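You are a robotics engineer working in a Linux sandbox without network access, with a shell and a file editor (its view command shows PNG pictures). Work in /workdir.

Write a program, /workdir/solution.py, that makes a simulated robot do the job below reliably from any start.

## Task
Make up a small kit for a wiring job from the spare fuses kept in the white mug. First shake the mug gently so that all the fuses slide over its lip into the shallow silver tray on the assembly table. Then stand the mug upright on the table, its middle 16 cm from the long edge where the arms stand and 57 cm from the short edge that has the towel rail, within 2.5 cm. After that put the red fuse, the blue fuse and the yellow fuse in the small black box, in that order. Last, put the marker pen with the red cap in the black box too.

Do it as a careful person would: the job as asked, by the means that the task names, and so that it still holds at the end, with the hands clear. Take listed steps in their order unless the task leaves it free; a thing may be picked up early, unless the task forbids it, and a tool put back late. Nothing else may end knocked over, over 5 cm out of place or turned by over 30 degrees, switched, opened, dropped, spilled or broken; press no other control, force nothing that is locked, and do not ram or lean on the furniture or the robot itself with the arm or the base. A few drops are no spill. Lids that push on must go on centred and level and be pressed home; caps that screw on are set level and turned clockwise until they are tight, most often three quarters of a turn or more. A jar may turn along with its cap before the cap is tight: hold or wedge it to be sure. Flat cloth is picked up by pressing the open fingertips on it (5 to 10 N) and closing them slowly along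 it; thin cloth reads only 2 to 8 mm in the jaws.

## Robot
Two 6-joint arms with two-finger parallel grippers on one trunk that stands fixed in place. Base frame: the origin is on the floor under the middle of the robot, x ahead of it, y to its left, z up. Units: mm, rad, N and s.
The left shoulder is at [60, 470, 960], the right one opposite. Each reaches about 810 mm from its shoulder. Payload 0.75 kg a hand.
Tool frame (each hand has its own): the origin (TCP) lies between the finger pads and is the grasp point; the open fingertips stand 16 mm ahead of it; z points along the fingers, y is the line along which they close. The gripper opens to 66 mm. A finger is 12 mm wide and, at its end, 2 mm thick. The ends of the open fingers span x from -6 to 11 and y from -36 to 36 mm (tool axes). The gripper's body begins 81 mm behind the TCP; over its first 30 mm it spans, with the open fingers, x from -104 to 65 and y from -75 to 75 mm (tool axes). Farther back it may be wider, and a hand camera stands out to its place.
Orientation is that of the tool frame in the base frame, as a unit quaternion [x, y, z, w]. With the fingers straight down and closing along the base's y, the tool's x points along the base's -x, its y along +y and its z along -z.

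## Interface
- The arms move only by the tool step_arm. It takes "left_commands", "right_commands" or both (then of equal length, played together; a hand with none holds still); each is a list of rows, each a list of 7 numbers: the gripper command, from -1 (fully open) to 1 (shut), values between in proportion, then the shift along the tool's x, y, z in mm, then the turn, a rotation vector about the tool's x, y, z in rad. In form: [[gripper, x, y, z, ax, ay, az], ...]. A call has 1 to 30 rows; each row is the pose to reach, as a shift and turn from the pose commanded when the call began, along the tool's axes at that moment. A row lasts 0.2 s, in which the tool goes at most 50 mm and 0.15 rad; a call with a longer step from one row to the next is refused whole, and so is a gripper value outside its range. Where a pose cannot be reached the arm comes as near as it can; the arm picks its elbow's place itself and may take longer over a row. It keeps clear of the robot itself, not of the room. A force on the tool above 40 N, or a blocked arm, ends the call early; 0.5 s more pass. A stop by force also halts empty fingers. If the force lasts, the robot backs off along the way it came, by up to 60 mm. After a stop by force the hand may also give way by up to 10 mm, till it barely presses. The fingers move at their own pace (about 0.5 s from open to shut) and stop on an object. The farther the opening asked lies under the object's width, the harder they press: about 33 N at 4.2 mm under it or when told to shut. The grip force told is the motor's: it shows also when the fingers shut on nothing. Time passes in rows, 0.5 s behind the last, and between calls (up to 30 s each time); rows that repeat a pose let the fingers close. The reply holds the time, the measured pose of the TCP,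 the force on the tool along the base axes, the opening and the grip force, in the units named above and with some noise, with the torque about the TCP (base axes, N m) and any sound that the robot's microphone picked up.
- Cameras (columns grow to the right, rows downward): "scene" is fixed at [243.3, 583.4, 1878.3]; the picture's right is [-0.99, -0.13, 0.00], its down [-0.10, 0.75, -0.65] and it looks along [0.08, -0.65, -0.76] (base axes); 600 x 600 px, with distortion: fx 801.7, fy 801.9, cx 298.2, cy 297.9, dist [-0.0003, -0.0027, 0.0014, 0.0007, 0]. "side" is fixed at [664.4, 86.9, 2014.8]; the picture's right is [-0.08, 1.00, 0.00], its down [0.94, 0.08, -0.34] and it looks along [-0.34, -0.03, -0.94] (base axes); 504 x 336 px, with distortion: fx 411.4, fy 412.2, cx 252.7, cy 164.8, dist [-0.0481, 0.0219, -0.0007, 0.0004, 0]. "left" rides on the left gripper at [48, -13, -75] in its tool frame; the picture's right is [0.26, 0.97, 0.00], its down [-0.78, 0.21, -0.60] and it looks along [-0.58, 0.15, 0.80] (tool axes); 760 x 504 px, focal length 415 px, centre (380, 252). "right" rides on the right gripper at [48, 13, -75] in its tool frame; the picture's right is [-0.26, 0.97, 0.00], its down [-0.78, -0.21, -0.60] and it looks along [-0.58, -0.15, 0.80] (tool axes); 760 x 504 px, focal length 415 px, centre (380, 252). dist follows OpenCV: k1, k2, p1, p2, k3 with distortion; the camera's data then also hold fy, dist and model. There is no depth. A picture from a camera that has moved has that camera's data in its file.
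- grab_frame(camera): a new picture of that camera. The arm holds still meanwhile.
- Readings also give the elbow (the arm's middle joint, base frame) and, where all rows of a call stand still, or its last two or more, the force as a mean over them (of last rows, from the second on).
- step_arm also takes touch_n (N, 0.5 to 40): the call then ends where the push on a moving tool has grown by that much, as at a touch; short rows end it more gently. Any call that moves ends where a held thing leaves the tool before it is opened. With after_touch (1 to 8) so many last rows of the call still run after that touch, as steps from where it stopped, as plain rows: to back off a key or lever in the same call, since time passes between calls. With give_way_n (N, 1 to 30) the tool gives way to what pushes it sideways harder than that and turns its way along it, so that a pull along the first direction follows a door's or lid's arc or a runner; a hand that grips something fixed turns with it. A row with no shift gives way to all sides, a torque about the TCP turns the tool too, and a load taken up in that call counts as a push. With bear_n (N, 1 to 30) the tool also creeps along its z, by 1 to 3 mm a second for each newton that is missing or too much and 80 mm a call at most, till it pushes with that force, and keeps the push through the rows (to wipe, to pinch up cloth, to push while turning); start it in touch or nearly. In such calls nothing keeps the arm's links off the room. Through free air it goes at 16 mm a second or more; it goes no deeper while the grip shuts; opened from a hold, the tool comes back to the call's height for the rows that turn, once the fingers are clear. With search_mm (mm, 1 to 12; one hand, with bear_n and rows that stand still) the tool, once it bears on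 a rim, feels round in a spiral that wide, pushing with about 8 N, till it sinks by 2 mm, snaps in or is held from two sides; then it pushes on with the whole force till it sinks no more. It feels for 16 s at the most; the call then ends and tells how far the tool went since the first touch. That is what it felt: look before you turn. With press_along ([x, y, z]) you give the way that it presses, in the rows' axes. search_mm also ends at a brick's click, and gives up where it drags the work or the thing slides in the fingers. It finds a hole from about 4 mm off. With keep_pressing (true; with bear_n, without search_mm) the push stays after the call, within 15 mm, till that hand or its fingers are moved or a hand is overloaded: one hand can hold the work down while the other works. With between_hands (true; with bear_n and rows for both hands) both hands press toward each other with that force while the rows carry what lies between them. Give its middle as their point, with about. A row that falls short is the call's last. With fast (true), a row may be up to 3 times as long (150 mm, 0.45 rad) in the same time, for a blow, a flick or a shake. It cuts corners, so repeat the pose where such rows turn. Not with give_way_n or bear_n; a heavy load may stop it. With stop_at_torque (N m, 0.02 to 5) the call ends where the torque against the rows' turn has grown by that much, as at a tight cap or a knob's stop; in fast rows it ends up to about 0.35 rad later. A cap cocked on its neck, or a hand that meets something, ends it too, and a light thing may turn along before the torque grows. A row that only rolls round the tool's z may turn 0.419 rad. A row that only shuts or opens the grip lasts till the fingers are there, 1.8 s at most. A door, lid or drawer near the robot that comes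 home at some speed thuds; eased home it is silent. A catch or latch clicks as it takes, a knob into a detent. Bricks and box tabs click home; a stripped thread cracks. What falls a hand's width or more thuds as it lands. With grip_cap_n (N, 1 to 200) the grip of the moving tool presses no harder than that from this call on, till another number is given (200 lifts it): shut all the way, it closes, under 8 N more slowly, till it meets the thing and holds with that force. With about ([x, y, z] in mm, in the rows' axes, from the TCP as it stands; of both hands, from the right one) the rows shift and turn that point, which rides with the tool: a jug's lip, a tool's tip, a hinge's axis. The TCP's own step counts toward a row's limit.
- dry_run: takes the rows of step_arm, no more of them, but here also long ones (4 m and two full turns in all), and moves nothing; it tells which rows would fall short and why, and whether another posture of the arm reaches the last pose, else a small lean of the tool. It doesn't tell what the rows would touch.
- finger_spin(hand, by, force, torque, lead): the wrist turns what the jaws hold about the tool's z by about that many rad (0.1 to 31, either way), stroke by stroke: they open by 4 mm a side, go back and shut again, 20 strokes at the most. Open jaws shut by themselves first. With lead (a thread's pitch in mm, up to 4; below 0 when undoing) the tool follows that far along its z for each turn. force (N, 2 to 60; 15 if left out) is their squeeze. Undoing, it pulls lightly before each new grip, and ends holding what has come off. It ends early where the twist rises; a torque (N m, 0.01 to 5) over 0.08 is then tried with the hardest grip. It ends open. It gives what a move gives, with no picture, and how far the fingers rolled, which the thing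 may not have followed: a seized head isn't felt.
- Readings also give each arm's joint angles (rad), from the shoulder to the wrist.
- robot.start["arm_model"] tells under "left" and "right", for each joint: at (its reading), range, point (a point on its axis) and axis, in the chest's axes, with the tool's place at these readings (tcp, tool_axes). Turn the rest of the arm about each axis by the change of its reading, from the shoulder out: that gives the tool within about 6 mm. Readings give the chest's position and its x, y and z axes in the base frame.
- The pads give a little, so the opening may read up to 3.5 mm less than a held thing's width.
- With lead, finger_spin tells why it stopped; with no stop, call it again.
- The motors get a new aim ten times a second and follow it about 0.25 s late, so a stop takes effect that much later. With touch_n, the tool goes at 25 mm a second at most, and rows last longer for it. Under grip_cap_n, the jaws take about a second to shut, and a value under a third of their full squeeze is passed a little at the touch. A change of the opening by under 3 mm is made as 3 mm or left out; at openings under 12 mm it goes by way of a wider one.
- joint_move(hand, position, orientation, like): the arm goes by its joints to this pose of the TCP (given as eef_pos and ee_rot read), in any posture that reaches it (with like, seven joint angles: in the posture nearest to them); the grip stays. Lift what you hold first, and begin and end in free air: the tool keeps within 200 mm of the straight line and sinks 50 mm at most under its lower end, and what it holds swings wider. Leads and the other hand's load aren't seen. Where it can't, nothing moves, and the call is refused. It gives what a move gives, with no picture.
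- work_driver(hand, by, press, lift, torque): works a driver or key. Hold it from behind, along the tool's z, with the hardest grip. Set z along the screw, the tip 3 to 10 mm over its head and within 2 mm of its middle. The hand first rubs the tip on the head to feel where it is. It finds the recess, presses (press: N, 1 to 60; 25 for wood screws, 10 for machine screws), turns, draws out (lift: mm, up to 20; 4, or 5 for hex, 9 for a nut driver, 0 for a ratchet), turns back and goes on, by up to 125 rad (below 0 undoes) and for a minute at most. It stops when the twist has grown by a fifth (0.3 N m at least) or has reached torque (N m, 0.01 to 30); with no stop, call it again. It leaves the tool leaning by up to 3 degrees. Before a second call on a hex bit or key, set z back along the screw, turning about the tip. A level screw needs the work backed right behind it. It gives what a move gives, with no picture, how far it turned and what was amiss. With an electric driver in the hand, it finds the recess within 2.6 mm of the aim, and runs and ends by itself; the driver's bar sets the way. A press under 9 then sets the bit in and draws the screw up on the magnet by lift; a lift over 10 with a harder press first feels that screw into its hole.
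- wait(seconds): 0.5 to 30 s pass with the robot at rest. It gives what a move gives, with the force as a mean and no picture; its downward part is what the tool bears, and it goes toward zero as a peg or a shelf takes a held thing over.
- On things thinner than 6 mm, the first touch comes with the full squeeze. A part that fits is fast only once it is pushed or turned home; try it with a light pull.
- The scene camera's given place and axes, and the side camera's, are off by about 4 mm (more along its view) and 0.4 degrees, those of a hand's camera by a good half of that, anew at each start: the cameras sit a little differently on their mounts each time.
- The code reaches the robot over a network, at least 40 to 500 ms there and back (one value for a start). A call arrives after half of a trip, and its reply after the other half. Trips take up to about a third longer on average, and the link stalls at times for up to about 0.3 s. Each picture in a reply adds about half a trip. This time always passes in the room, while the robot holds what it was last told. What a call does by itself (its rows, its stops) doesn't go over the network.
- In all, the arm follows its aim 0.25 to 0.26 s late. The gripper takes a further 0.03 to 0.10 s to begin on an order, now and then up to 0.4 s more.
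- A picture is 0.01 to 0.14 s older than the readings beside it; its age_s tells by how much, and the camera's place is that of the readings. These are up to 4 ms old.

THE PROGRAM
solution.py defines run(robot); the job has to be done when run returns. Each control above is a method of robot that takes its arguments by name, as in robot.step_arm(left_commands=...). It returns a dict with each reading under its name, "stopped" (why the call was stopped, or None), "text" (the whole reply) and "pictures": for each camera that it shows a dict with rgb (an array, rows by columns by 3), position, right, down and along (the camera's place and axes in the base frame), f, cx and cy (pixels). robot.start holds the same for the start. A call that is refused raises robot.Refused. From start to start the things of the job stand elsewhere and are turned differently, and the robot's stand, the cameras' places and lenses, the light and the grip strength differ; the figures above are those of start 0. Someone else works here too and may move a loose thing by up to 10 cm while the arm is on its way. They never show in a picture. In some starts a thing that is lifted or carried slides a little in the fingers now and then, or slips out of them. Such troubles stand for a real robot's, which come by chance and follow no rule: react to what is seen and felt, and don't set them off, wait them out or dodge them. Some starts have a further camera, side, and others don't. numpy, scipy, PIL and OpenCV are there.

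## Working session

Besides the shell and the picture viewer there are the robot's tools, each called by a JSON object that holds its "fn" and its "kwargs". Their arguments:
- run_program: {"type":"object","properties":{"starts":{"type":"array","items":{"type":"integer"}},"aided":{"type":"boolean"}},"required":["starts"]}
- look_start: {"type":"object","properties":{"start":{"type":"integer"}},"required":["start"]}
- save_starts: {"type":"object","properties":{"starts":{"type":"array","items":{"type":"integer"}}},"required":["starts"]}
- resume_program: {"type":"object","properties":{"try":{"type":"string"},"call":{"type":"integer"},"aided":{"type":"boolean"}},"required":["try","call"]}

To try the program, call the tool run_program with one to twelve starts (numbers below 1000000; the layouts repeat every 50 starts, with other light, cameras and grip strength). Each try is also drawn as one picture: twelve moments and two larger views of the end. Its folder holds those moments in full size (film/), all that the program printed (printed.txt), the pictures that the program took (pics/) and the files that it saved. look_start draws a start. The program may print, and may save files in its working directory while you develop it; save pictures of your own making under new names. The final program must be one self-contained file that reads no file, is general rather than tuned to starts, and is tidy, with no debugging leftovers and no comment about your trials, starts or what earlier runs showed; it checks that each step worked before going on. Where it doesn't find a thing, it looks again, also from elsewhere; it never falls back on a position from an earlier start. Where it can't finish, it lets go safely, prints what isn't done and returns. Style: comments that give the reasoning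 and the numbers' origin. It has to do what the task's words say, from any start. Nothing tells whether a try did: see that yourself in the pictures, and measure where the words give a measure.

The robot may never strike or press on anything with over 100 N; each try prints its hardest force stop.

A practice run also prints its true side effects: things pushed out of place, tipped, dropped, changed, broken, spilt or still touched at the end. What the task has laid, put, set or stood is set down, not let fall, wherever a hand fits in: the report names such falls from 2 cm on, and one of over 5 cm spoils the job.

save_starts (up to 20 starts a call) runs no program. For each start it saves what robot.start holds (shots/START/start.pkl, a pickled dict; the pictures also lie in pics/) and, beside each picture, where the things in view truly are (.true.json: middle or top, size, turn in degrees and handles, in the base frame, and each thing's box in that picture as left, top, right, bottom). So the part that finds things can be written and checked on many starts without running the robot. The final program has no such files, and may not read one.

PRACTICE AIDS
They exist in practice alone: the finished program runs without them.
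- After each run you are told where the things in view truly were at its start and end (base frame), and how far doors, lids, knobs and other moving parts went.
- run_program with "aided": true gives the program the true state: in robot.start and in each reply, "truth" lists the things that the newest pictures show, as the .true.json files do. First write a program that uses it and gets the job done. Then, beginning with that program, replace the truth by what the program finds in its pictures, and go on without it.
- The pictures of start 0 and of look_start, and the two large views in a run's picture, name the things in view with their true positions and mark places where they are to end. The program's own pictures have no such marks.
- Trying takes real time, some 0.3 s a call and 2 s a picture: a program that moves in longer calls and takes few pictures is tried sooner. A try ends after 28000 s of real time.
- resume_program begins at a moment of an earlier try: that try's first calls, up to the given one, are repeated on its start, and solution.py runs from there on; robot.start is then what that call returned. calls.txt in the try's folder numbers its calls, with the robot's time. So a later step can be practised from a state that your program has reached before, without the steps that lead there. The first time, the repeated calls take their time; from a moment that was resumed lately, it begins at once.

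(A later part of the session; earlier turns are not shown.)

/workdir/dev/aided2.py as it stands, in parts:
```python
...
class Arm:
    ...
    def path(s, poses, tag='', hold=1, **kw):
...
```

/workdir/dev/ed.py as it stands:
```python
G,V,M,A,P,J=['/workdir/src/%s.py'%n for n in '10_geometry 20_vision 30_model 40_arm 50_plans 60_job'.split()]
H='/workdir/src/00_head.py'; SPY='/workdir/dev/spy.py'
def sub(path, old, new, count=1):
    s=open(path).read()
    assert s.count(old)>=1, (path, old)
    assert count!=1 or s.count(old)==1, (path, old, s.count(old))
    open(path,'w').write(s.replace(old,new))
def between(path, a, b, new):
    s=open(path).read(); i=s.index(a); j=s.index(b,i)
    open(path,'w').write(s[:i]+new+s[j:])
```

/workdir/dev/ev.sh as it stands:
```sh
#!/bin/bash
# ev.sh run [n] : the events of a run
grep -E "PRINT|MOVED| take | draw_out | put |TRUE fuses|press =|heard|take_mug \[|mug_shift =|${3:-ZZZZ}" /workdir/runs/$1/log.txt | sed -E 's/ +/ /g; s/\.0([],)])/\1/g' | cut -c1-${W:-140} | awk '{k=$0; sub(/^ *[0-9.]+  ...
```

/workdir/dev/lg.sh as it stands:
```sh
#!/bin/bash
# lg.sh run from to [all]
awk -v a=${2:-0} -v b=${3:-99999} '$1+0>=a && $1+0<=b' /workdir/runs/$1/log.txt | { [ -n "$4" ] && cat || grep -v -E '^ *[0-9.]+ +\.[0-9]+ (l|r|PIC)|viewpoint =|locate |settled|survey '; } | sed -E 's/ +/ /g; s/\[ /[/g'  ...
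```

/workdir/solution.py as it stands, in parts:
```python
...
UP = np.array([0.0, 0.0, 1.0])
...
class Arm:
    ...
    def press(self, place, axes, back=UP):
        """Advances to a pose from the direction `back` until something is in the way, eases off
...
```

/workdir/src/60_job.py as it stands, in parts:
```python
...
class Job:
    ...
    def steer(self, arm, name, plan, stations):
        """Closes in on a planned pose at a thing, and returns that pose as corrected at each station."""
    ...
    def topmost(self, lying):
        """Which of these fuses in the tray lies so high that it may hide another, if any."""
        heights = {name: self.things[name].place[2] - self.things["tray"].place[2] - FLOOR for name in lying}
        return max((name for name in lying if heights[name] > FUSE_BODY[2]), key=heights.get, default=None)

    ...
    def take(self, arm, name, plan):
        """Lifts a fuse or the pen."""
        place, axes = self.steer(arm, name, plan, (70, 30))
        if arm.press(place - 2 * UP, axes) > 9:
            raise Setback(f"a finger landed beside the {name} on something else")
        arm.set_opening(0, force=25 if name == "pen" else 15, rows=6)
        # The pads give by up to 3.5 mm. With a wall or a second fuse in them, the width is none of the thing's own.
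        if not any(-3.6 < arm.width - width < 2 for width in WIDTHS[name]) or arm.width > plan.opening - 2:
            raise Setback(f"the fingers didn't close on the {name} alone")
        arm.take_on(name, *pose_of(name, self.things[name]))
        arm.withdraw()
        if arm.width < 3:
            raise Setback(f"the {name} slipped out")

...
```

```bash
cd /workdir && cat src/00_head.py src/10_geometry.py src/40_arm.py; cat dev/build.sh
```

```text
"""Makes up a fuse kit: pours the fuses from the mug into the tray, stands the mug at its place,
and puts the red, the blue and the yellow fuse and then the marker pen into the black box.

Things are found by matching their outlines in the pictures: roughly with the fixed cameras, and
exactly with the camera of the hand that is about to touch them. A hand's readings are some
millimetres and degrees off, but its camera is off with it, so every last approach is steered by
that camera. Poses and paths are chosen against a simple model of the hand and of the things.

Units are mm, rad and N, in the base frame. A pose is a pair of a place and a matrix whose columns
are the axes. The sizes of the things and of the fingers were measured in calibrated pictures.
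"""
from collections import namedtuple
from copy import copy
from functools import partial
from itertools import chain

import cv2
import numpy as np
from scipy.spatial.transform import Rotation

# ---------------------------------------------------------------------------------- geometry

UP = np.array([0.0, 0.0, 1.0])
DEGREE = np.pi / 180
RANDOM = np.random.default_rng(0)

TABLE = 920.0                                 # height of the table's top
TRAY_SIZE = np.array([160.0, 110.0, 30.0])
BOX_SIZE = np.array([130.0, 120.0, 55.0])
WALL, FLOOR = 3.5, 4.0                        # thickness, in both the tray and the box
MUG_RADIUS, MUG_HEIGHT = 39.0, 95.0
PEN_SIZE = np.array([135.0, 18.0, 18.0])
FUSE_BODY = np.array([29.0, 20.0, 8.0])       # the two blades stand out along its +y
BLADE = 12.0
# Centre line of the mug's handle, which defines the mug's +x.
HANDLE = np.array([(r, 0, z) for r, z in (
    (40, 79.5), (48, 80.3), (56, 78), (63.3, 73.3), (68.7, 66.6), (71.7, 58.5), (72, 50),
    (69.6, 42), (65.6, 35.2), (61, 29), (55.5, 23.2), (48.6, 18), (40, 14.5))])

# A box with its upright edges rounded by `radius`. Coming nearer than `margin` costs, and a touch
# costs `weight`. Throughout the planning, a cost of 1 is a blemish and one of 10 is a real risk.
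Solid = namedtuple("Solid", "middle half margin weight radius axes", defaults=(0, 0, 0, np.eye(3)))


def rot(vector):
    """Rotation matrices of rotation vectors."""
    return Rotation.from_rotvec(vector).as_matrix()


def rotvec(matrix):
    return Rotation.from_matrix(matrix).as_rotvec()


def flat(angle):
    """Level unit vectors with these headings."""
    return np.stack([np.cos(angle), np.sin(angle), 0.0 * angle], axis=-1)


def heading_of(vector):
    return np.arctan2(vector[..., 1], vector[..., 0])


def length(vector):
    return np.linalg.norm(vector, axis=-1)


def ramp(value, low, high):
    """0 at `low`, 1 at `high`, and constant beyond."""
    return np.clip((value - low) / (high - low), 0, 1)


def wrap(angle, period=2 * np.pi):
    return (angle + period / 2) % period - period / 2


def grid(*axes):
    """All combinations of the values, one to a row."""
    return np.stack(np.meshgrid(*axes, indexing="ij"), -1).reshape(-1, len(axes)).astype(float)


def turned(axes, vectors):
    """Each vector turned by its own matrix."""
    return (axes @ np.asarray(vectors, float)[..., None])[..., 0]


def tool_axes(heading, pitch):
    """A tool that points along `heading`, `pitch` under the horizon, and closes level."""
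    return rot(np.multiply.outer(heading, UP)) @ rot(np.multiply.outer(np.pi / 2 + pitch, [0, 1, 0]))


def gap(solid, points):
    """Distance of points from a solid, negative inside."""
    local = (points - np.float32(solid.middle)) @ np.float32(solid.axes)
    x, y, z = np.moveaxis(abs(local) - np.float32(solid.half), -1, 0)
    across = np.hypot(np.maximum(x, 0), np.maximum(y, 0)) + np.minimum(np.maximum(x, y), 0) - solid.radius
    return np.hypot(np.maximum(across, 0), np.maximum(z, 0)) + np.minimum(np.maximum(across, z), 0)


def outline(name):
    """Points on the surface of a thing, in its own frame."""
    if name == "mug":
        return np.array([MUG_RADIUS * flat(a) + z * UP for a in np.arange(12) * np.pi / 6 for z in (0, 48, 95)])
    if name == "pen":
        x, angle = grid(np.linspace(-67, 67, 12), np.arange(6) * np.pi / 3).T
        return np.c_[x, 8.5 * np.sin(angle), 8.5 * np.cos(angle)]
    if name == "box":
        return grid((-0.5, 0.5), (-0.5, 0.5), (0, 1)) * BOX_SIZE
    if name == "tray":    # a level cut through it
        return grid(np.linspace(-0.5, 0.5, 11), np.linspace(-0.5, 0.5, 8), [0.4]) * TRAY_SIZE
    return np.vstack([grid((-1, 0, 1), (-1, 0, 1), (-1, 1)) * FUSE_BODY / 2,
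                      grid((-11.5, 0, 11.5), [10 + BLADE], (-4, 4))])


def finger_corners(opening, depths=(0, 42, 58, 72)):
    """Corners of the wedge-shaped fingers at these depths from the tip: [finger, depth, corner, xyz]."""
    sections = []
    for depth in depths:
        back, front = -2.5 - 0.19 * depth, np.interp(depth, (0, 42, 58, 72), (8.9, 17.7, 31, 33))
        inner, outer = 0.04 * depth, 1.2 + 0.37 * min(depth, 64)
        sections.append([[x, opening / 2 + y, 16 - depth]
                         for x, y in ((back, inner), (front, inner), (front, outer), (back, outer))])
    return np.array([sections, sections]) * [[[[1, -1, 1]]], [[[1, 1, 1]]]]


# ---------------------------------------------------------------------------------- the arms

UPPER_ARM, FOREARM, HAND = 305.9, 300.0, 200.0    # shoulder to elbow to wrist to TCP, from arm_model
WRIST_RADIUS = 68.0                               # with the motors round it
OPEN = 66.0
FIRM = 19.0    # an upward force that is a touch for certain: in free air friction reads as 11 N at most


class Setback(Exception):
    """A step went wrong in a way that another go may mend."""


class Surprise(Setback):
    """From near, a thing turned out to lie otherwise than was planned for."""


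def strain(joints):
    """Cost of postures. The hard limits lie a little inside the joints' ranges, clear of the straight
    wrist, and clear of the straight elbow, where friction reads as a large force."""
    _, shoulder, elbow, roll, wrist, spin = np.moveaxis(joints, -1, 0)
    cost = 0
    for angle, easy, hard in ((elbow, 0.9, 0.5), (elbow, 2.2, 2.6), (shoulder, -0.4, -0.8), (shoulder, 1.15, 1.3),
                              (abs(roll), 1.6, 2.7), (wrist, 0.6, 0.3), (wrist, 2.0, 2.16), (abs(spin), 2.2, 2.95)):
        share = np.maximum((angle - easy) / (hard - easy), 0)
        cost = cost + 3 * np.minimum(share, 1) ** 2 + 100 * (share > 1) * share
    return cost


def lead(joints, sense):
    """How far each joint's aim has to be ahead of it to drive it in this sense, as measured by moving
    the joints to and fro. The shoulder's friction and its sag both grow with the wrist's reach."""
    reach = UPPER_ARM * np.sin(joints[1]) + FOREARM * np.sin(joints[1] + joints[2])
    return (sense * [2, 0.038 * reach, 7, 3, 3, 2] - [0, 0.08 * reach, 0, 0, 0, 0]) / 1000


class Arm:
    """One arm with its gripper and camera."""

    def __init__(self, robot, side):
        self.robot, self.side = robot, side
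        self.shoulder = np.add(robot.start["chest position"], [60, 470 if side == "left" else -470, 0])
        self.read(robot.start)
        self.aim, self.opening, self.force = self.at, OPEN, 200
        self.way_out = None                  # what `withdraw` needs while the fingers are among things
        self.stopped = False                 # whether the last move ended early
        self.sense = np.zeros(6)             # in which each joint was last driven
        self.held, self.grip = None, None    # the name of what is held and its pose in the tool frame
        picture = robot.start["pictures"][side]
        self.eye = self.axes.T @ (picture["position"] - self.place)
        self.eye_axes = np.array([picture["right"], picture["down"], picture["along"]]) @ self.axes
        self.housing = self.eye + grid((-8, 0, 8), (-8, 8), (-1, -9, -17)) @ self.eye_axes    # of the camera
        self.mount_errors = []
        self.tilt = 0 * UP                   # by which the hand's readings last made standing things lean

    def read(self, reply):
        self.place = np.array(reply[self.side + "_eef_pos"], float)
        self.axes = Rotation.from_quat(reply[self.side + "_ee_rot"]).as_matrix()
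        self.width, self.elbow = reply[self.side + "_width"], np.array(reply[self.side + "_elbow"], float)
        self.at, self.upthrust = self.joints(self.place, self.axes), reply[self.side + "_contact_force"][2]

    def joints(self, places, axes):
        """Waist, shoulder, elbow, forearm roll, wrist pitch and tool roll for poses, elbow up."""
        wrist = places - HAND * axes[..., 2] - self.shoulder
        cosine = (length(wrist) ** 2 - UPPER_ARM ** 2 - FOREARM ** 2) / (2 * UPPER_ARM * FOREARM)
        waist, elbow = heading_of(wrist), np.arccos(np.clip(cosine, -1, 1))
        shoulder = (np.arctan2(length(wrist[..., :2]), wrist[..., 2])
                    - np.arctan2(FOREARM * np.sin(elbow), UPPER_ARM + FOREARM * np.cos(elbow)))
        rest = np.swapaxes(tool_axes(waist, shoulder + elbow - np.pi / 2), -1, -2) @ axes
        return np.stack([waist, shoulder, elbow, heading_of(rest[..., 2]), np.arccos(np.clip(rest[..., 2, 2], -1, 1)),
                         np.arctan2(rest[..., 2, 1], -rest[..., 2, 0])], axis=-1)

    def poses(self, joints):
        waist, shoulder, elbow, roll, wrist, spin = np.moveaxis(joints, -1, 0)
        upper, fore = (tool_axes(waist, angle - np.pi / 2) for angle in (shoulder, shoulder + elbow))
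        axes = fore @ tool_axes(roll, wrist - np.pi / 2) @ rot(np.multiply.outer(spin, UP))
        return self.shoulder + UPPER_ARM * upper[..., 2] + FOREARM * fore[..., 2] + HAND * axes[..., 2], axes

    def load_points(self):
        return self.grip[0] + outline(self.held) @ self.grip[1].T if self.held else np.zeros((0, 3))

    def points(self, opening, spare=0):
        """The hand with its camera and what it holds (tool frame)."""
        return np.vstack([hand_points(opening, spare), self.housing, self.load_points()])

    def hide_in(self, view):
        """Covers the forearm, the hand and what it holds in another camera's view."""
        hand, link = self.points(self.width), 28 * grid((-1, 1), (-1, 1), (-1, 1))
        for part in (hand[hand[:, 2] > -60], hand[hand[:, 2] < -50]):
            view.cover(self.place + part @ self.axes.T, 8)
        view.cover(np.vstack([self.elbow + link, self.place - HAND * self.axes[:, 2] + link]), 8)

    def load_pose(self):
        return self.place + self.axes @ self.grip[0], self.axes @ self.grip[1]

    def take_on(self, name, place, axes):
        """Notes that the thing at this pose now moves with the hand."""
        self.held, self.grip = name, ((place - self.place) @ self.axes, self.axes.T @ axes)

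    def holding_at(self, places, axes):
        """Tool poses that bring the held thing to these poses."""
        axes = axes @ self.grip[1].T
        return places - turned(axes, self.grip[0]), axes

    def send(self, aims, wobble=0 * UP, **options):
        """Plays these joint aims as rows, every other one shifted by `wobble` either way."""
        for first in range(0, len(aims), 30):
            part = aims[first:first + 30]
            (origin, frame), (places, axes) = self.poses(self.aim), self.poses(part)
            places[:-1] += np.outer((-1) ** np.arange(len(part) - 1), wobble)
            grip = np.full(len(part), 1 - 2 * self.opening / OPEN)
            rows = np.c_[grip, (places - origin) @ frame, rotvec(frame.T @ axes)]
            reply = self.robot.step_arm(**{self.side + "_commands": rows.tolist()}, **options)
            self.read(reply)
            self.aim = part[-1]
            # A stop leaves the aim where the arm is; so does a row that falls short, without a word.
            sagged, _ = self.poses(self.aim - lead(self.at, np.zeros(6)))
            if reply["stopped"] or length(self.place - sagged) > 60:
                self.aim, self.sense, self.stopped = self.at, np.zeros(6), True
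                raise Setback(f"the {self.side} arm was stopped: {reply['stopped'] or 'out of reach'}")

    def trail(self):
        """The soft joints trail their aims; this is the part of it that `lead` doesn't explain."""
        return self.aim - self.at - lead(self.at, self.sense)

    def follow(self, path, pace, trail=None, **options):
        """Runs through joint angles at `pace` mm a row; slower where the elbow is nearly straight.
        The aims allow for the present trail, unless another is given."""
        aims, wanted, trail = [self.aim], self.at, self.trail() if trail is None else trail
        for joints in path:
            moves = abs(joints - wanted) > 0.002    # about 1 mm at the tool
            wanted, self.sense = np.where(moves, joints, wanted), np.where(moves, np.sign(joints - wanted), self.sense)
            aims.append(wanted + lead(wanted, self.sense) + trail)
        places, axes = self.poses(np.array(aims))
        shifts, turns = length(np.diff(places, axis=0)), length(rotvec(np.swapaxes(axes[:-1], 1, 2) @ axes[1:]))
        stretches = abs(np.diff(1 / np.maximum(np.array(aims)[:, 2], 0.2)))
        needed = np.max([shifts / pace, turns / min(pace / 120, 0.13), stretches / 0.09], axis=0)    # limit: 0.15 rad
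        rows = np.r_[0, np.cumsum(needed + 1e-6)]
        steps = np.linspace(0, rows[-1], int(rows[-1]) + 2)[1:]
        self.send(np.array([[np.interp(step, rows, column) for column in np.transpose(aims)]
                            for step in [*steps, steps[-1]]]), **options)

    def line(self, place, axes, pace=12.0, **options):
        """Goes straight to a pose, as far as that can be reached."""
        turn = rotvec(self.axes.T @ axes)
        shares = np.linspace(0, 1, int(max(length(place - self.place) / 3, length(turn) / 0.03)) + 2)[1:, None]
        path = self.joints(self.place + shares * (place - self.place), self.axes @ rot(shares * turn))
        if path[:, 2].min() < min(0.3, self.at[2] - 0.05):
            raise Setback(f"the {self.side} arm can't reach that far")
        self.follow(path, pace, **options)

    def press(self, place, axes, back=UP):
        """Advances to a pose from the direction `back` until something is in the way, eases off
        there, and returns how far short it stayed.

        The force reading is mostly friction, so a touch is told by the tool staying behind. The arm
        gives by 1 to 2 N a mm, and stages of 7 mm keep a touch light.
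        """
        distance, free = (self.place - place) @ back, self.trail()
        for left in np.linspace(distance, 0, int(abs(distance) / 7) + 2)[1:]:
            self.line(place + left * back, axes, 4)
            behind = (self.place - place) @ back - left
            easy = behind < 1.5 and self.upthrust < FIRM
            if self.upthrust > FIRM or (behind > 3.5 and not self.nudge(-back)):
                break
            if easy:
                free = self.trail()
        short, sense, clear = (self.place - place) @ back, self.sense, self.joints(self.place + 1.5 * back, self.axes)
        if not easy:    # Backing off may overshoot by 5 mm, so the spot is then aimed at from above again.
            self.follow([clear], 4, trail=free)
            self.sense = sense
            self.send(np.tile(clear + lead(clear, sense) + free, (3, 1)))
        return short

    def nudge(self, way):
        """Moves the aim on twice by 2.5 mm, and tells whether the tool followed."""
        start = self.place
        for _ in range(2):
            self.line(self.place + 2.5 * way, self.axes, 4)
            if self.upthrust > FIRM or (self.place - start) @ way > 1.2:
                return self.upthrust <= FIRM
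        return False

    def withdraw(self):
        """Goes back out the way it came in, the first part of it straight up."""
        if self.way_out:
            (place, axes, rise), self.way_out = self.way_out, None
            if min(rise, place[2] - self.place[2]) > 10:
                self.line(self.place + min(rise, place[2] - self.place[2]) * UP, self.axes, 6)
            self.line(place, axes, 8)

    def fold(self):
        """Bends a nearly straight arm. Friction reads as the largest force where shoulder and elbow
        turn against each other, so they take turns: up by the one, then in by the other."""
        self.way_out, upright = None, self.axes
        for turns in ((-0.2, -0.005), (0.005, 0.25)):
            place, axes = self.poses(self.at + [0, *turns, 0, 0, 0])
            self.follow([self.joints(place + HAND * (upright - axes)[:, 2], upright)], 8)

    def set_opening(self, opening, force=200, rows=4):
        self.opening, self.force = min(opening, OPEN), force
        self.send(np.tile(self.aim, (rows, 1)), grip_cap_n=force)

    def look(self):
        """A new view from the hand's camera. The open fingers in it show how the camera is mounted."""
        picture = self.robot.grab_frame(camera=self.side)["pictures"][self.side]
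        if self.width > 40 and not self.held and len(self.mount_errors) < 4:
            self.mount_errors.append(mount_error(picture, self.place, self.axes, self.width))
        error = max(self.mount_errors, key=lambda found: found[1], default=[0 * UP])[0]
        picture = {**picture, "position": picture["position"] - self.axes @ error}
        return View(picture, (self.place, self.axes, self.width))
#!/bin/bash
# build.sh [dev]
cd /workdir; cat src/*.py > solution.py; [ "$1" = dev ] && cat dev/spy.py >> solution.py; python -c "import ast;ast.parse(open('/workdir/solution.py').read())" && wc -l solution.py
```

```bash
cd /workdir && cat dev/resume.py; echo ------; cat dev/x2.py; echo ------; ls dev; grep -n "" runs/037_start237/calls.txt | awk -F'[ :]+' '{print}' | sed -n 1,5p; grep -n " 70[0-9]\.\| 71[0-9]\." runs/037_start237/calls.txt
```

```text
# ---- resume helper
def _pseudo(robot, g):
    class P: arms = []
    _S['job'] = P
    r = robot.wait(seconds=0.5); st = dict(r); st['pictures'] = {}
    for c in ('scene', 'left', 'right'):
        x = robot.grab_frame(camera=c); st['pictures'][c] = x['pictures'][c]
        if 'truth' in x: _truth(x['truth']); st['truth'] = x['truth']
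    st.setdefault('chest position', robot.start.get('chest position'))
    p = P(); p.start = st; p.Refused = robot.Refused; p.step_arm = robot.step_arm; p.grab_frame = robot.grab_frame
    return p
def _fuses(job):
    job.robot.grab_frame(camera='scene'); return [(o['centre'], o['yaw'], o['tilt']) for o in _S['T']['fuses']]
------
def run(robot):
    p = _pseudo(robot, 1); job = Job(_Spy(p)); job.right.opening = job.right.width
    for a in job.arms: a.aim = a.at + lead(a.at, np.zeros(6))
    try:
        job.right.line(job.right.place + 60 * UP, job.right.axes, 8)
        job.things["edge"] = max(map(find_long_edge, job.fixed_views()), key=lambda fit: fit.quality)
        job.survey("mug", "tray", "box", "pen")
        for name in LOOSE:
            ok = job.persist(partial(job.box_up, name), 12); _bi.print(name, ok, _S['clock'], job.setbacks)
            if not ok: break
        job.persist(job.clear_away, goes=3)
    finally: _pk.dump(_S['log'], open('fits.pkl', 'wb'))
------
aided.py
aided2.py
base.py
build.sh
data.py
e1.py
e2.py
e3.py
e4.py
e7.py
ed.py
ev.sh
fm.py
fuses.pkl
fuses_out.pkl
held.pkl
lag.py
last.sh
lg.sh
lib.py
mk_fuses.py
mont.py
mp.py
ov.py
resume.py
rl.py
sb.sh
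show.py
spy.py
summ.py
t3.py
t_arm.py
t_arm2.py
t_back.py
t_col.py
t_col2.py
t_corner.py
t_corner2.py
t_depth.py
t_dims.py
t_draw.py
t_edge.py
t_edge2.py
t_finger.py
t_fix.py
t_fix2.py
t_fuse.py
t_fuse2.py
t_fuse3.py
t_fuse_show.py
t_geo.py
t_graze.py
t_hand.py
t_handle.py
t_handle2.py
t_held.py
t_held_data.py
t_inhand.py
t_job.py
t_job2.py
t_job3.py
t_l2.py
t_land.py
t_lay.py
t_map.py
t_miss.py
t_mug.py
t_mugs.py
t_near.py
t_near2.py
t_pen.py
t_plan.py
t_pourz.py
t_press.py
t_ref.py
t_ref2.py
t_rise.py
t_scene.py
t_slide.py
t_st.py
t_st2.py
t_top.py
t_vis.py
t_ways.py
t_wrist.py
tr.py
x1.py
x2.py
x3.py
1:1 0.3 s grab_frame
2:2 1.4 s grab_frame
3:3 2.3 s grab_frame
4:4 9.0 s step_arm
5:5 9.4 s grab_frame
244:244 700.1 s grab_frame
245:245 704.9 s step_arm
246:246 706.6 s step_arm
247:247 708.3 s step_arm
248:248 712.5 s step_arm
249:249 714.9 s step_arm
250:250 715.3 s grab_frame
```

```bash
cd /workdir && cp -r src src_bak9 && python - <<'E'
import sys; sys.path.insert(0,'/workdir/dev')
from ed import *
sub(J,'''        place, axes = self.steer(arm, name, plan, (70, 30))
        if arm.press(place - 2 * UP, axes) > 9:''','''        depth = -1.5 if self.topmost([name]) else 2    # deeper, the fingertips would pinch a fuse under it too
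        place, axes = self.steer(arm, name, plan, (70, 30))
        if arm.press(place - depth * UP, axes) > 9:''')
E
sed 's/for name in LOOSE:/for name in ("blue fuse", "yellow fuse"):/' dev/x2.py > dev/x4.py
cat src/*.py dev/spy.py dev/resume.py dev/x4.py > solution.py; grep -n "def topmost" -A4 src/60_job.py
```

```text
209:    def topmost(self, lying):
210-        """Which of these fuses in the tray lies so high that it may hide another, if any."""
211-        heights = {name: self.things[name].place[2] - self.things["tray"].place[2] - FLOOR for name in lying}
212-        return max((name for name in lying if heights[name] > FUSE_BODY[2]), key=heights.get, default=None)
213-
```

{"fn": "resume_program", "kwargs": {"try": "037_start237", "call": 247, "aided": true}}

```text
start 237: the program ran to its end; ended at 1028 s after 139 calls; force stops 0; side effects: table tray was pushed out of place; picture: runs/038_start237/film.png
truly, at the start (base frame, mm): mug middle [412.0, 130.0, 967.0], turned -180.0 degrees; parts tray middle [447.0, -54.0, 935.0], turned 10.0 degrees; assembly table top [682.0, -223.0, 920.0], turned -90.0 degrees; fuse middle [432.0, 118.0, 931.0], turned -90.0 degrees; parts tray middle [429.0, -313.0, 947.0], turned 78.0 degrees; fuse middle [432.0, 143.0, 936.0], turned -90.0 degrees; fuse middle [432.0, 145.0, 943.0], turned -98.0 degrees; marker pen middle [313.0, -148.0, 929.0], turned -110.0 degrees; radiator cap middle [570.0, 435.0, 935.0], turned -10.0 degrees; sponge middle [585.0, -400.0, 936.0]; cap tester pump handle middle [656.0, 520.0, 1063.0], turned to -0.0 degrees (shut 0.0, open 35.0); cap tester bleed button middle [634.0, 564.0, 941.0], slid to -0.0 (shut 0.0, open 6.0); fuel injector middle [575.0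, -170.0, 995.0], turned -90.0 degrees
truly, at the end (base frame, mm): mug middle [417.0, 125.0, 967.0], turned -158.0 degrees; parts tray middle [450.0, -146.0, 935.0], turned 12.0 degrees; assembly table top [682.0, -223.0, 920.0], turned -90.0 degrees; fuse middle [420.0, -315.0, 928.0], turned -70.0 degrees; parts tray middle [427.0, -316.0, 947.0], turned 78.0 degrees; fuse middle [449.0, -286.0, 928.0], turned 141.0 degrees; fuse middle [446.0, -342.0, 928.0], turned -139.0 degrees; marker pen middle [313.0, -148.0, 929.0], turned -110.0 degrees; radiator cap middle [570.0, 435.0, 935.0], turned -10.0 degrees; sponge middle [585.0, -400.0, 936.0]; cap tester pump handle middle [656.0, 520.0, 1063.0], turned to -0.0 degrees (shut 0.0, open 35.0); cap tester bleed button middle [634.0, 564.0, 941.0], slid to -0.0 (shut 0.0, open 6.0); fuel injector middle [575.0, -170.0, 995.0], turned -90.0 degrees
truly, parts that move: cap tester pump handle turns from 0 (shut) to 35 (open) degrees: -0 at the start, -0 to -0 on the way, -0 at the end; cap tester bleed button slides from 0 (shut) to 6 (open) mm: -0 at the start, -0 to -0 on the way, -0 at the end; ring filer crank turns from 0 (shut) to 360 (open) degrees: 0 at the start, 0 to 0 on the way, 0 at the end
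blue fuse True 908.8 0
yellow fuse True 1012.5 0
```

```bash
cd /workdir && dev/ev.sh 037_start237 60 'MOVED tray|pull_tray|slide_tray|put_tray' | cut -c1-170; echo; W=150 dev/lg.sh 038_start237 0 2000 | grep -E "TRUE|take |put |press|Setback" | cut -c1-150
```

```text
 17.7 mug_shift = [ 0. -0. 0.] 
 17.7 take_mug [ 0. -0. 0.]
 49.6 press = -0.3 | off [ 0.1 0.2 -0.9]
 125.6 press = 5.1 | off [-0.7 -2.2 5.3]
 141.3 TRUE fuses [([486, -93, 938], 5, 90), ([460, -23, 928], -167, 0), ([459, -14, 945], 10, 144)]
 154.5 mug_shift = [-4.2 -1.9 0. ] 
 165.8 pull_tray [-74.9 -66.2 0. ]
 180.1 slide_tray Plan(0.2 at [368.9 -61.1 948.6] h -259 p 80 open 22) [ 5. -90. 0.]
 203.9 press = 0.4 | off [-0.1 1.2 0.4]
 218.6 pull_tray = True 
 223.9 MOVED tray [447, -54, 935] 10.0 -> [450, -140, 935] 12.0 0
 223.9 TRUE fuses [([491, -178, 938], -139, 90), ([464, -108, 928], -166, 0), ([463, -100, 944], 12, 145)]
 227.9 draw_out right red fuse Plan(7.8 at [ 485.3 -170.7 946.1] h -26 p 55 open 0)
 262.5 take right red fuse Plan(23.9 at [ 493.3 -177.3 948.3] h 10 p 60 open 32)
 289.2 press = 0.5 | off [0.1 0.7 0.5]
 296.1 PRINT Setback: the fingers didn't close on the red fuse alone
 312.9 MOVED tray [450, -140, 935] 12.0 -> [449, -136, 935] 13.0 0
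 312.9 TRUE fuses [([491, -175, 938], -74, 90), ([462, -105, 928], -165, 0), ([463, -103, 936], 13, 180)]
 316.8 draw_out right red fuse Plan(13.3 at [ 488.8 -171.6 948.8] h -10 p 55 open 0)
 348.9 take right red fuse Plan(24.8 at [ 485.1 -178.8 943.9] h -165 p 60 open 32)
 380.0 press = 0.4 | off [ 0.4 -0.3 0.4]
 386.9 PRINT Setback: the fingers didn't close on the red fuse alone
 406.1 TRUE fuses [([491, -174, 938], -152, 90), ([462, -104, 928], -165, 0), ([463, -102, 936], 12, 180)]
 409.8 draw_out right red fuse Plan(14.7 at [ 493.3 -167.1 950.1] h 5 p 55 open 0)
 447.8 press = 27.5 | off [ 4.3 1.4 28.3]
 464.4 TRUE fuses [([486, -165, 928], -78, 0), ([461, -106, 928], -166, 0), ([461, -104, 936], 12, 180)]
 467.9 take right red fuse Plan(14.7 at [ 476.7 -152. 937.4] h -228 p 60 open 48)
 507.7 press = 2.4 | off [ 1.1 -1.3 2.5]
 516.1 put right box
 521.3 MOVED tray [447, -136, 935] 12.0 -> [454, -145, 935] 11.0 0
 546.1 press = 2.2 | off [ 0.4 -1. 1.6]
 560.9 TRUE fuses [([425, -313, 928], -69, 0), ([467, -114, 928], -166, 0), ([467, -112, 936], 11, 180)]
 573.3 take right blue fuse Plan(1.3 at [ 457.8 -127.6 953.2] h -258 p 49 open 45)
 595.3 take right blue fuse Plan(5.9 at [ 467.3 -126.5 945.5] h -85 p 80 open 45)
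 615.4 PRINT Setback: the blue fuse isn't where it was
 636.8 take right blue fuse Plan(2.0 at [ 451.3 -134.1 948.6] h -259 p 53 open 32)
 665.2 draw_out right blue fuse Plan(4.7 at [ 468.1 -130.4 953.1] h 85 p 55 open 0)
 682.7 take right blue fuse Plan(0.8 at [ 467.7 -138.7 945.4] h -86 p 77 open 45)
 699.7 PRINT Setback: the blue fuse isn't where it was
 720.7 take right yellow fuse Plan(2.3 at [ 461.4 -109.9 950.8] h -265 p 60 open 45)
 749.7 press = 0.8 | off [0.1 0.3 0.8]
 757.9 put right tray
 784.4 press = 5.5 | off [1.3 2.5 5.5]
 798.3 TRUE fuses [([425, -313, 928], -69, 0), ([429, -157, 928], 171, 0), ([429, -155, 936], -9, 180)]
 804.8 take right yellow fuse Plan(0.2 at [ 427.2 -165. 947.7] h -97 p 80 open 45)
 837.5 press = 1.1 | off [ 0.4 -0.9 1.1]
 845.7 put right tray
 869.8 press = 5.0 | off [2.4 0.7 5.1]
 885.8 TRUE fuses [([425, -313, 928], -69, 0), ([419, -138, 928], -155, 0), ([417, -135, 936], 24, 180)]
 891.2 take right yellow fuse Plan(0.5 at [ 417.9 -138.8 947.4] h -251 p 80 open 45)
 921.8 press = -0.1 | off [ 0.3 -0.4 -0.1]
 930.0 put right tray
 956.1 press = 6.2 | off [3.3 2. 6.4]
 968.7 TRUE fuses [([425, -313, 928], -69, 0), ([475, -128, 928], 160, 0), ([476, -125, 936], -20, 180)]
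 973.8 draw_out right blue fuse Plan(2.1 at [ 452.3 -132.2 948.3] h -259 p 70 open 0)
 994.3 take right blue fuse Plan(0.9 at [ 468.5 -141.8 943.9] h 71 p 70 open 45)
1027.2 press = 7.2 | off [0.8 2.1 7.5]
1035.4 put right box
1041.0 MOVED tray [453, -145, 935] 11.0 -> [459, -144, 935] 11.0 0
1065.5 press = 2.2 | off [-1.3 0.4 2.1]

 728.0 TRUE fuses [([425.0, -313.0, 928.0], -69.0, 0), ([467.0, -114.0, 928.0], -166.0, 0), ([467.0, -112.0, 936.0], 11.0, 180)]
 733.0 TRUE fuses [([425.0, -313.0, 928.0], -69.0, 0), ([467.0, -114.0, 928.0], -166.0, 0), ([467.0, -112.0, 936.0], 11.0, 180)]
 733.0 take right blue fuse Plan(0.8 at [456.3 -130. 949. ] h -259 p 56 open 45)
 750.0 take right yellow fuse Plan(1.6 at [466.6 -118.1 944.9] h -264 p 70 open 45)
 772.9 press = -0.5 | off [0.1 -0.3 -0.5]
 781.1 put right tray
 806.6 press = 5.4 | off [1.7 0.8 5.7]
 820.6 TRUE fuses [([425.0, -313.0, 928.0], -69.0, 0), ([467.0, -114.0, 928.0], -166.0, 0), ([417.0, -153.0, 928.0], 23.0, 180)]
 825.9 TRUE fuses [([425.0, -313.0, 928.0], -69.0, 0), ([467.0, -114.0, 928.0], -166.0, 0), ([417.0, -153.0, 928.0], 23.0, 180)]
 825.9 take right blue fuse Plan(1.7 at [465.7 -119. 946.5] h 90 p 70 open 45)
 853.4 press = -0.9 | off [0.1 0.9 -0.9]
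 861.6 put right box
 895.5 press = 7.9 | off [2.2 1.1 8.2]
 908.8 TRUE fuses [([423.0, -311.0, 928.0], -70.0, 0), ([453.0, -282.0, 928.0], 141.0, 0), ([416.0, -153.0, 928.0], 23.0, 180)]
 908.8 TRUE fuses [([423.0, -311.0, 928.0], -70.0, 0), ([453.0, -282.0, 928.0], 141.0, 0), ([416.0, -153.0, 928.0], 23.0, 180)]
 920.8 TRUE fuses [([423.0, -311.0, 928.0], -70.0, 0), ([453.0, -282.0, 928.0], 141.0, 0), ([416.0, -153.0, 928.0], 23.0, 180)]
 920.8 take right yellow fuse Plan(0.0 at [417.1 -153.3 938.9] h -245 p 90 open 45)
 953.2 press = 2.9 | off [0.3 0.7 2.7]
 961.2 put right box
 996.9 press = 4.6 | off [0.9 0.6 5.1]
1012.5 TRUE fuses [([420.0, -315.0, 928.0], -70.0, 0), ([449.0, -286.0, 928.0], 141.0, 0), ([446.0, -342.0, 928.0], -139.0, 180)]
```

```bash
cd /workdir && dev/build.sh && awk 'length>120' solution.py | wc -l; grep -n -i "truth\|debug\|pickle\|open(\|start [0-9]\|trial\|TODO" solution.py; python -m pyflakes solution.py 2>/dev/null
```

```text
1545 solution.py
0
```

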